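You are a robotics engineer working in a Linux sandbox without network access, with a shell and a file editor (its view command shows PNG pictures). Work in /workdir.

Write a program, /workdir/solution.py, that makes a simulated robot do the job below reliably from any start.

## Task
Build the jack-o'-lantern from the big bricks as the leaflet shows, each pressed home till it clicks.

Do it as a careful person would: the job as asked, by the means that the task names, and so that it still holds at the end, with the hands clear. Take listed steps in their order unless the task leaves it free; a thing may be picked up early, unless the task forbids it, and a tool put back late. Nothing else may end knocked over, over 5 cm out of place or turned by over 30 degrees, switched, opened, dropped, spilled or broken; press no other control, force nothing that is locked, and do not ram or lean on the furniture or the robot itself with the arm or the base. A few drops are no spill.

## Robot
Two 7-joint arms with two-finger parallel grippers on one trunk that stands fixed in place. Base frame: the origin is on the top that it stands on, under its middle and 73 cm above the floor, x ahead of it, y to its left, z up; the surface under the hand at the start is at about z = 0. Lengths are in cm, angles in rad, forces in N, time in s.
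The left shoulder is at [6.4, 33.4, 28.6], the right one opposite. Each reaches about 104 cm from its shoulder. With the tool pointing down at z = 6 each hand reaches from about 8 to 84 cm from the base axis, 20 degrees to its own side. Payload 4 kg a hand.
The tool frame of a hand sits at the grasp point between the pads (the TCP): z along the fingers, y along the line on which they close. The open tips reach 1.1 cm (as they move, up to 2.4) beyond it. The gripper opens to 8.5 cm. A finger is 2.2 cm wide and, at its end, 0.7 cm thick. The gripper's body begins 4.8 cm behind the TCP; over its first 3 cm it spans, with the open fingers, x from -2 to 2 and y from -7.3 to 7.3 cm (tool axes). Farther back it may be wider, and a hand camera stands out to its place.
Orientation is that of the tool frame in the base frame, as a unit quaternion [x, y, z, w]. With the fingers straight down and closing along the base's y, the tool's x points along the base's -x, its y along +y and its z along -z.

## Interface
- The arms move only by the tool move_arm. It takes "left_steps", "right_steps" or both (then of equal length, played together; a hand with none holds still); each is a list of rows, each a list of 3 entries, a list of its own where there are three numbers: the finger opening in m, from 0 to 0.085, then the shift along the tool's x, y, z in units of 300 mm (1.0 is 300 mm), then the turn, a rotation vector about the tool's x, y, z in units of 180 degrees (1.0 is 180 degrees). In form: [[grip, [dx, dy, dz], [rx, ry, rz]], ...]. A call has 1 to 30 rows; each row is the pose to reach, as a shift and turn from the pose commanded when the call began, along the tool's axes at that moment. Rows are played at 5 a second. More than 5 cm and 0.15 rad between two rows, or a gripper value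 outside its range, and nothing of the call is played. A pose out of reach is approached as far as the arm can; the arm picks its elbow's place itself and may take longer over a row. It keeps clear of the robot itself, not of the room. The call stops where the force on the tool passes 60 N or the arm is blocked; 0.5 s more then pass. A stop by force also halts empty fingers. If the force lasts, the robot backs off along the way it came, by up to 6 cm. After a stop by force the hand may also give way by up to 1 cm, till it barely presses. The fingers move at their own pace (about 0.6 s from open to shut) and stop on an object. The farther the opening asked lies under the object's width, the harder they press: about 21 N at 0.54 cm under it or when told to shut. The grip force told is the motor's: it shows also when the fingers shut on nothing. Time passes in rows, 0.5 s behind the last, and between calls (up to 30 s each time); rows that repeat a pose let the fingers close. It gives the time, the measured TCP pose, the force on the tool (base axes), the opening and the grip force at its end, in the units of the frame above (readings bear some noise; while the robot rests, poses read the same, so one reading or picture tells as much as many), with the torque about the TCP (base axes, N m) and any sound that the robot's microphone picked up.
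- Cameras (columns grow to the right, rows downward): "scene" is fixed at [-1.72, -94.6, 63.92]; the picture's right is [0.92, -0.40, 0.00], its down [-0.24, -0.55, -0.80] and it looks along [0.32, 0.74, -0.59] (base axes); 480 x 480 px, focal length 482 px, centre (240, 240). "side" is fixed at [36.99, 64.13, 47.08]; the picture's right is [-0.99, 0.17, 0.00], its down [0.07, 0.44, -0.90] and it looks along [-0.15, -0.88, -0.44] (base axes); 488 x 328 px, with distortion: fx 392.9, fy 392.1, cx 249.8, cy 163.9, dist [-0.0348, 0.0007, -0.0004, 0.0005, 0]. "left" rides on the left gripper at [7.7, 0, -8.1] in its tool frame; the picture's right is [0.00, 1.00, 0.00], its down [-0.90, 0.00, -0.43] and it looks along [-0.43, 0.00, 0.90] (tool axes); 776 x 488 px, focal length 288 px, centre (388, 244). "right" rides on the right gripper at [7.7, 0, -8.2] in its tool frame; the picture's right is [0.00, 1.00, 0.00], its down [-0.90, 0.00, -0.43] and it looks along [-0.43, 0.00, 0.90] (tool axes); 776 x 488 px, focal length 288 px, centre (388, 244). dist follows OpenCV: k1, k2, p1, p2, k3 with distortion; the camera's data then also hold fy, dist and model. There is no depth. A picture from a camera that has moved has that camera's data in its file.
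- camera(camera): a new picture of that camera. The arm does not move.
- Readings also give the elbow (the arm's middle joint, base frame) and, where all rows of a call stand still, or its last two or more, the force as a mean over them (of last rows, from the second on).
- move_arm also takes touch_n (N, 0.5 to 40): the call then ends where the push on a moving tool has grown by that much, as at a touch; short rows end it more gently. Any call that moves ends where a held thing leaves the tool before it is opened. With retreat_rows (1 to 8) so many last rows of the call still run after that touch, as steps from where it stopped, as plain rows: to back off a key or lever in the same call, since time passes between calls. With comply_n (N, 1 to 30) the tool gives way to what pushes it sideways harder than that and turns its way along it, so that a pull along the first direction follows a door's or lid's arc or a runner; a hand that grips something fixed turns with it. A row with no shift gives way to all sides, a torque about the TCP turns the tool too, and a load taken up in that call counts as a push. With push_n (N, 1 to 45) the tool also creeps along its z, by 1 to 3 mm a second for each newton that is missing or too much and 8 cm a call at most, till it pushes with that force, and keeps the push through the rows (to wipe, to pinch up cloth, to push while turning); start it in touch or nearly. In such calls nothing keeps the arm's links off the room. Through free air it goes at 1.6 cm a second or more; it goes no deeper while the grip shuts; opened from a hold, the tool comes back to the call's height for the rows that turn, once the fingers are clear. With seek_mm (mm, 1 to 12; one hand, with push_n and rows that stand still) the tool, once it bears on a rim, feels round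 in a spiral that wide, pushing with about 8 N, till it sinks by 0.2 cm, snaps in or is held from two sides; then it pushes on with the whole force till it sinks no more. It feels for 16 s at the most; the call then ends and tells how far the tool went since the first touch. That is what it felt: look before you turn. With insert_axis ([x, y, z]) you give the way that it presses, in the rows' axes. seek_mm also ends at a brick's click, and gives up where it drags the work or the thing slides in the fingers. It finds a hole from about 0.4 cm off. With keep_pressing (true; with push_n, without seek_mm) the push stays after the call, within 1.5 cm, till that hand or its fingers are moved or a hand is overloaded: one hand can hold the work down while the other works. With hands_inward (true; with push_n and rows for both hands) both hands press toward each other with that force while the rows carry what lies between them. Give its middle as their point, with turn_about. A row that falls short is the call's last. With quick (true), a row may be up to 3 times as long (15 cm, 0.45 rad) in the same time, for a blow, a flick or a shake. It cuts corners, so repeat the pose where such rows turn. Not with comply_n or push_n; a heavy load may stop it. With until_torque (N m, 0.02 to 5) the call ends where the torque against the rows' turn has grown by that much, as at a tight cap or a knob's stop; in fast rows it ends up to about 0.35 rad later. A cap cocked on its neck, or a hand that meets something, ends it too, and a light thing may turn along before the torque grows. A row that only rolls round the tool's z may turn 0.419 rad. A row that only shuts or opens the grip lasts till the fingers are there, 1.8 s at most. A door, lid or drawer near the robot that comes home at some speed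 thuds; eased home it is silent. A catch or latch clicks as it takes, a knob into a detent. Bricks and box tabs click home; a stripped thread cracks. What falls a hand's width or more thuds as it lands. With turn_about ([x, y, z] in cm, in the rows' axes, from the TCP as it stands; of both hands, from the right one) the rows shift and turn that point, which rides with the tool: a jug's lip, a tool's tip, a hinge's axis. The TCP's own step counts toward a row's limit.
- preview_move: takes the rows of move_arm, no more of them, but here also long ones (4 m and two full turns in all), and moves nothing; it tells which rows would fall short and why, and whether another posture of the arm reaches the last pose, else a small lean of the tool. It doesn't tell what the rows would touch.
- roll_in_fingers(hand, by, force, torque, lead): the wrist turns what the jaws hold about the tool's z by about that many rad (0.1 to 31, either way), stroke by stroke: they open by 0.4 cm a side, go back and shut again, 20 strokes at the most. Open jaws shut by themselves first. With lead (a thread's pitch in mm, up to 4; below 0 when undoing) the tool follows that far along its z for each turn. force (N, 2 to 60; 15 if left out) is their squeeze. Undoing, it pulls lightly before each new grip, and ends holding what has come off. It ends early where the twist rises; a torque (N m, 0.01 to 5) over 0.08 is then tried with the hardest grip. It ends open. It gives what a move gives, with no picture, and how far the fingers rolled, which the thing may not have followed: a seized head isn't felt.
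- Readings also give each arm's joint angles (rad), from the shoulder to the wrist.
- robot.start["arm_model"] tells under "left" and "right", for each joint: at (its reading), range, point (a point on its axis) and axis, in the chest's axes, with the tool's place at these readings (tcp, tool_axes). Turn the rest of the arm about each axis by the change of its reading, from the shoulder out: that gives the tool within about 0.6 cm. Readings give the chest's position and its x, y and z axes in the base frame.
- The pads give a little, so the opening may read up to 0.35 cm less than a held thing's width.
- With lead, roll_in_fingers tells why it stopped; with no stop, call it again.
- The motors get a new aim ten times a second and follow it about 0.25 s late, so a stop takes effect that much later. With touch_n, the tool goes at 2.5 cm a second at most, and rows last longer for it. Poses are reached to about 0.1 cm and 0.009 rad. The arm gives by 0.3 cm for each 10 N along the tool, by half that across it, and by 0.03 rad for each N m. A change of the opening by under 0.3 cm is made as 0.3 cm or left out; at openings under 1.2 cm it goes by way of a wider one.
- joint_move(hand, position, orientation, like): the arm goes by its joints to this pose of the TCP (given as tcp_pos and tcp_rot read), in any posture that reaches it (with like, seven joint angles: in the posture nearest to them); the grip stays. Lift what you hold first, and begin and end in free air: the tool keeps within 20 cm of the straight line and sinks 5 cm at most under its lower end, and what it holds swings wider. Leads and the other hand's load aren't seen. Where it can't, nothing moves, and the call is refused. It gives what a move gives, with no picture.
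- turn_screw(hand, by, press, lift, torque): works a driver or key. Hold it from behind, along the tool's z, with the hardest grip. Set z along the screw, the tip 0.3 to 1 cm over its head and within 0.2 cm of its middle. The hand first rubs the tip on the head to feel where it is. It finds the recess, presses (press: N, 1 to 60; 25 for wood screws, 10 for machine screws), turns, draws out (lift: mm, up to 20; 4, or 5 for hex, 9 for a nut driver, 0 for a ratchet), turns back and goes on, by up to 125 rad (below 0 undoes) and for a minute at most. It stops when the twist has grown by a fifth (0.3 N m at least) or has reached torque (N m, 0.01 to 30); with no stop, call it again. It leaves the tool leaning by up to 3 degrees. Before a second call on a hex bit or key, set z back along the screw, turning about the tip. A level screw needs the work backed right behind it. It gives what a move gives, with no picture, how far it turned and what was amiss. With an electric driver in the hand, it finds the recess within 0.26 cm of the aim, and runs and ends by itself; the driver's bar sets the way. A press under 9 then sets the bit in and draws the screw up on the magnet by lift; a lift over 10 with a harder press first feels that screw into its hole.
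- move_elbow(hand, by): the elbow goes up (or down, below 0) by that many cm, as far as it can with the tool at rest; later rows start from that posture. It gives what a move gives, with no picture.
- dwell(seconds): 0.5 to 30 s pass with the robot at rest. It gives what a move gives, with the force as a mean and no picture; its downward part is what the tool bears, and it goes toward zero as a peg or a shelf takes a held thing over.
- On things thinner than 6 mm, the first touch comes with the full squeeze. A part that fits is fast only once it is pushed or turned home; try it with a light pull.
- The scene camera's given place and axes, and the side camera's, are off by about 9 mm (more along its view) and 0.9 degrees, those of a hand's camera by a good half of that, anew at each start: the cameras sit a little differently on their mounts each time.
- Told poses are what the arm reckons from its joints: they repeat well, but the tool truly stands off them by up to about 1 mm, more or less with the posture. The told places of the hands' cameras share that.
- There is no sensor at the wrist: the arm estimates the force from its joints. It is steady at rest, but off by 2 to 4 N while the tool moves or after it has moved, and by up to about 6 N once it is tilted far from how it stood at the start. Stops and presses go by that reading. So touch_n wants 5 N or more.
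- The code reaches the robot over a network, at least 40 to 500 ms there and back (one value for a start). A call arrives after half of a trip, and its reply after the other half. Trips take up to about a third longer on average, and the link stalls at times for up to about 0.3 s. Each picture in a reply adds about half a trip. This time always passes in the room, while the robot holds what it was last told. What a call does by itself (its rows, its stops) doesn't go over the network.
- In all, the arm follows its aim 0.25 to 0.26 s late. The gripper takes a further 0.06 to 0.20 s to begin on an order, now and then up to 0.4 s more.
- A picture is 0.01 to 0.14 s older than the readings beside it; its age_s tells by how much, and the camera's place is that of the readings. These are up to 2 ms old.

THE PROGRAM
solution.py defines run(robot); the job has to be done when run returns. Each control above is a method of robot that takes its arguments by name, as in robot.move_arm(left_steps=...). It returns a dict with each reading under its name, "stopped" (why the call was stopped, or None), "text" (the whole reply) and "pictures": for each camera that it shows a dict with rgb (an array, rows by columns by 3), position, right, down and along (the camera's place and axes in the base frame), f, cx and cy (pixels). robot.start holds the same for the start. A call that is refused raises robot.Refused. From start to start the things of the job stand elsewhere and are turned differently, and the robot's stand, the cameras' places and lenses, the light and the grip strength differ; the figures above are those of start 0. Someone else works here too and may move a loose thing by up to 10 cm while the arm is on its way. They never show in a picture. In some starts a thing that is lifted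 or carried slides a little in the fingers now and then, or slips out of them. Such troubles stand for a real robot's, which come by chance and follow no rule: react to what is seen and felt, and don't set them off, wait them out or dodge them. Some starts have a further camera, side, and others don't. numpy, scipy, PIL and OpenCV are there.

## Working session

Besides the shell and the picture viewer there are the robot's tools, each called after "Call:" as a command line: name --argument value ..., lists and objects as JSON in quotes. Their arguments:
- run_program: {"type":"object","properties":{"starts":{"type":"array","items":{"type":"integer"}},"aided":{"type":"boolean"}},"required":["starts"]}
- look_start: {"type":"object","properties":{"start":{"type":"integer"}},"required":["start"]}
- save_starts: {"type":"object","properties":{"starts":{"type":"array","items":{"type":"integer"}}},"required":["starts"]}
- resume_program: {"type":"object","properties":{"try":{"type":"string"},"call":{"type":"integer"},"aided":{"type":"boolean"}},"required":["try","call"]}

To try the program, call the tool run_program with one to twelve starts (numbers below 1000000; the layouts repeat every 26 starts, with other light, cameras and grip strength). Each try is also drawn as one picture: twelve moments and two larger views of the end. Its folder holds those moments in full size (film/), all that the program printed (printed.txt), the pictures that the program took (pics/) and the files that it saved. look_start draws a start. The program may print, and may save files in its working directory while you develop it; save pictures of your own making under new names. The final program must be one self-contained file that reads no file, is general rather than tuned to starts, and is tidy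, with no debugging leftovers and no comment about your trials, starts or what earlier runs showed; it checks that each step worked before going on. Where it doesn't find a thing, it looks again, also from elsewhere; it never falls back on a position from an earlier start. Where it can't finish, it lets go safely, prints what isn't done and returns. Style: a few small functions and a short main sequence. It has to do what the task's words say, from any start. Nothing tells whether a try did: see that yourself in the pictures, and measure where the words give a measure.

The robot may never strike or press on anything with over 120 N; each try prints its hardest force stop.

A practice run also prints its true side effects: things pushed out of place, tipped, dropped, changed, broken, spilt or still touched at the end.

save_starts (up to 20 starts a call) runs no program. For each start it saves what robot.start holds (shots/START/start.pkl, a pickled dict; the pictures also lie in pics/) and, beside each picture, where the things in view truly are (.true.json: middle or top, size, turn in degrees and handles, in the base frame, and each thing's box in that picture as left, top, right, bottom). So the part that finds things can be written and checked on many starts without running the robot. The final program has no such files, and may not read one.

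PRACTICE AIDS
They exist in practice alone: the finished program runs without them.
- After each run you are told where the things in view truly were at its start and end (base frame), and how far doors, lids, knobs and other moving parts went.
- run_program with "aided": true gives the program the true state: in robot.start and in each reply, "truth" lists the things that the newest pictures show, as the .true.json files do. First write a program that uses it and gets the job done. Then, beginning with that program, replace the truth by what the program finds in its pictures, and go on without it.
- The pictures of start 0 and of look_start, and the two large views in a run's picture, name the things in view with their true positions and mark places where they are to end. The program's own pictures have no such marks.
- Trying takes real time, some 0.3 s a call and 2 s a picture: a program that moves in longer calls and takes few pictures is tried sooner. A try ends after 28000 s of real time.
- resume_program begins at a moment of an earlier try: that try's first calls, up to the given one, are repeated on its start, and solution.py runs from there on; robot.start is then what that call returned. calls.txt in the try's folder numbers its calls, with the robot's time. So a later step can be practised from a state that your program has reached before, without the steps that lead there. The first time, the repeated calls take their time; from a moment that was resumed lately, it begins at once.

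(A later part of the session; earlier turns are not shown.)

View /workdir/tmp/end.png

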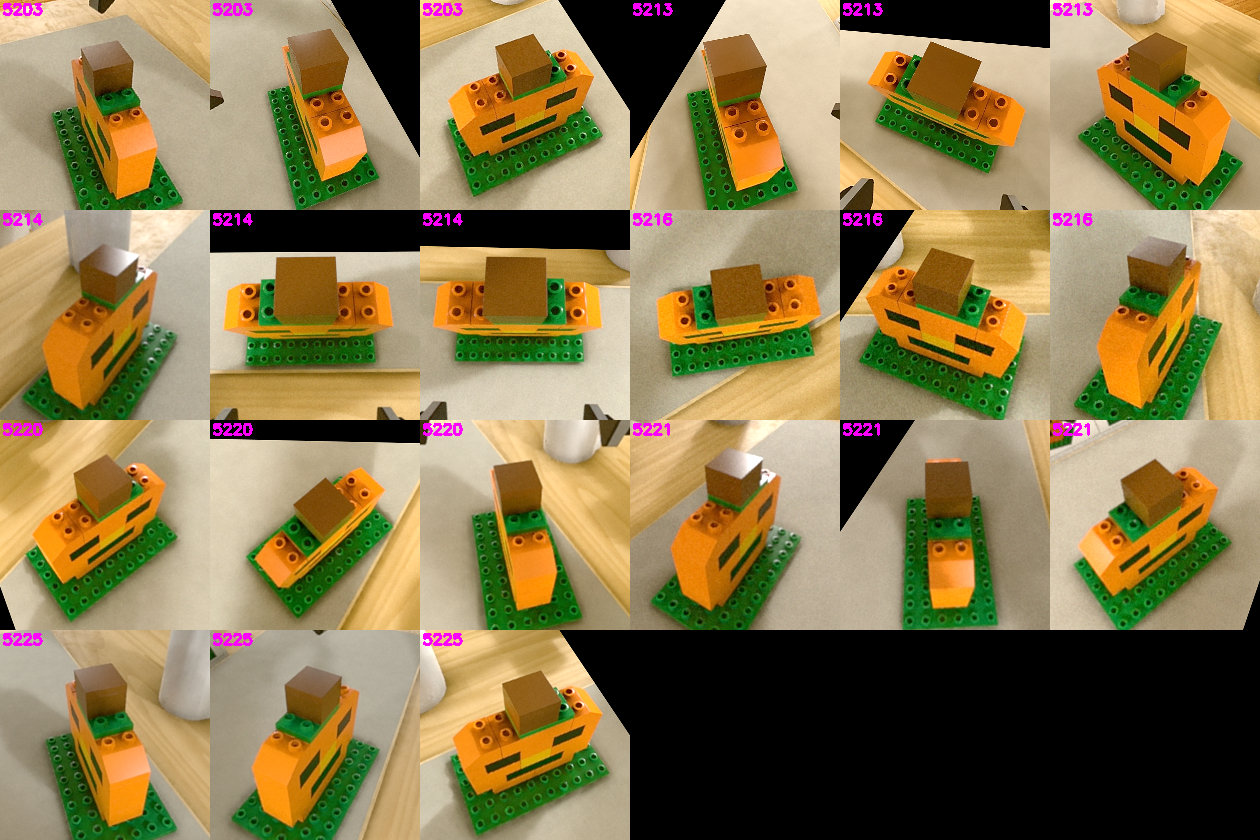

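View /workdir/runs/072_start5203/film.png

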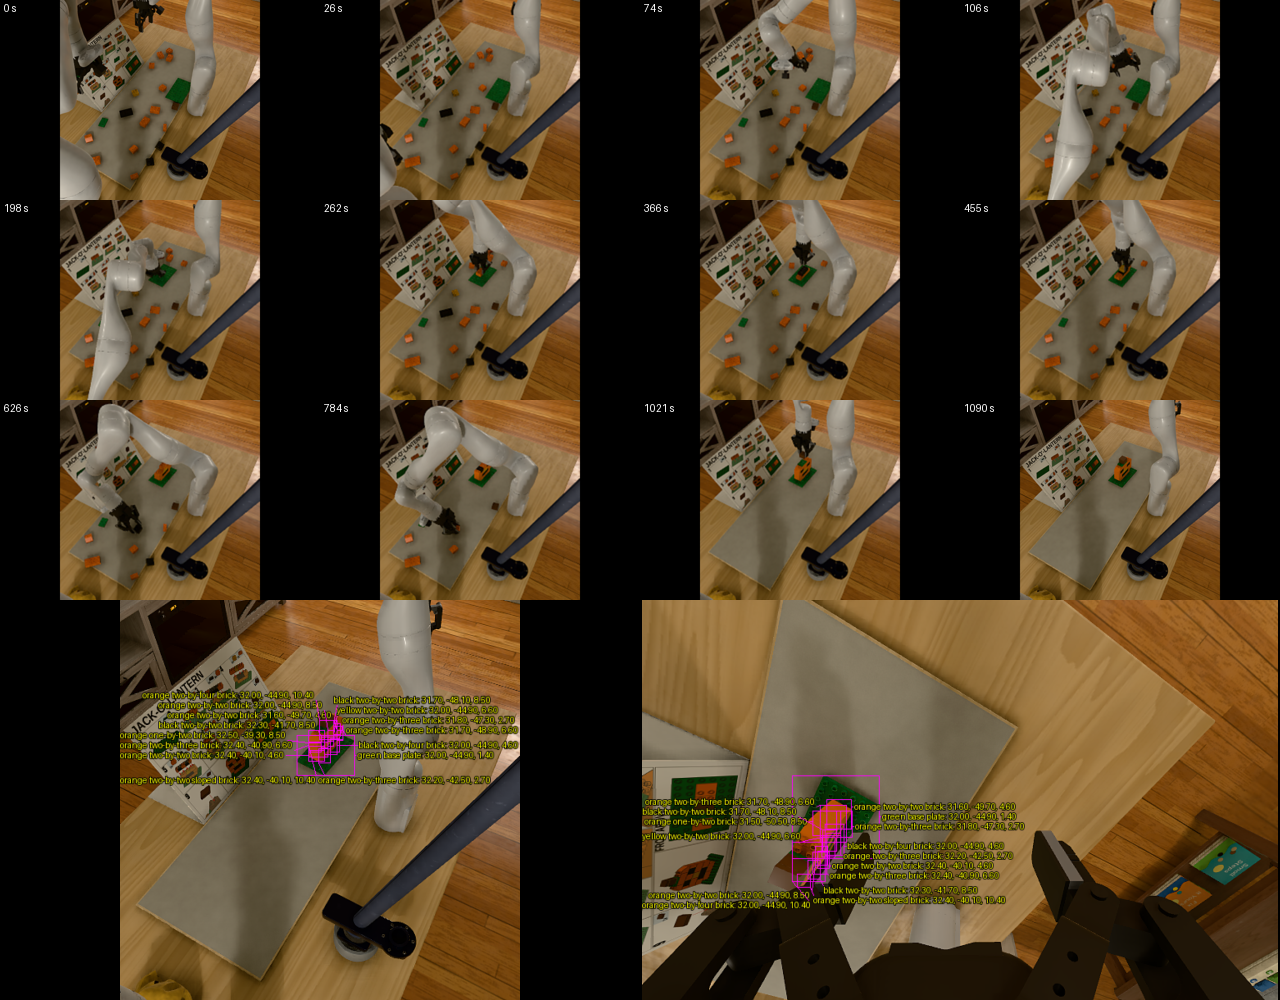

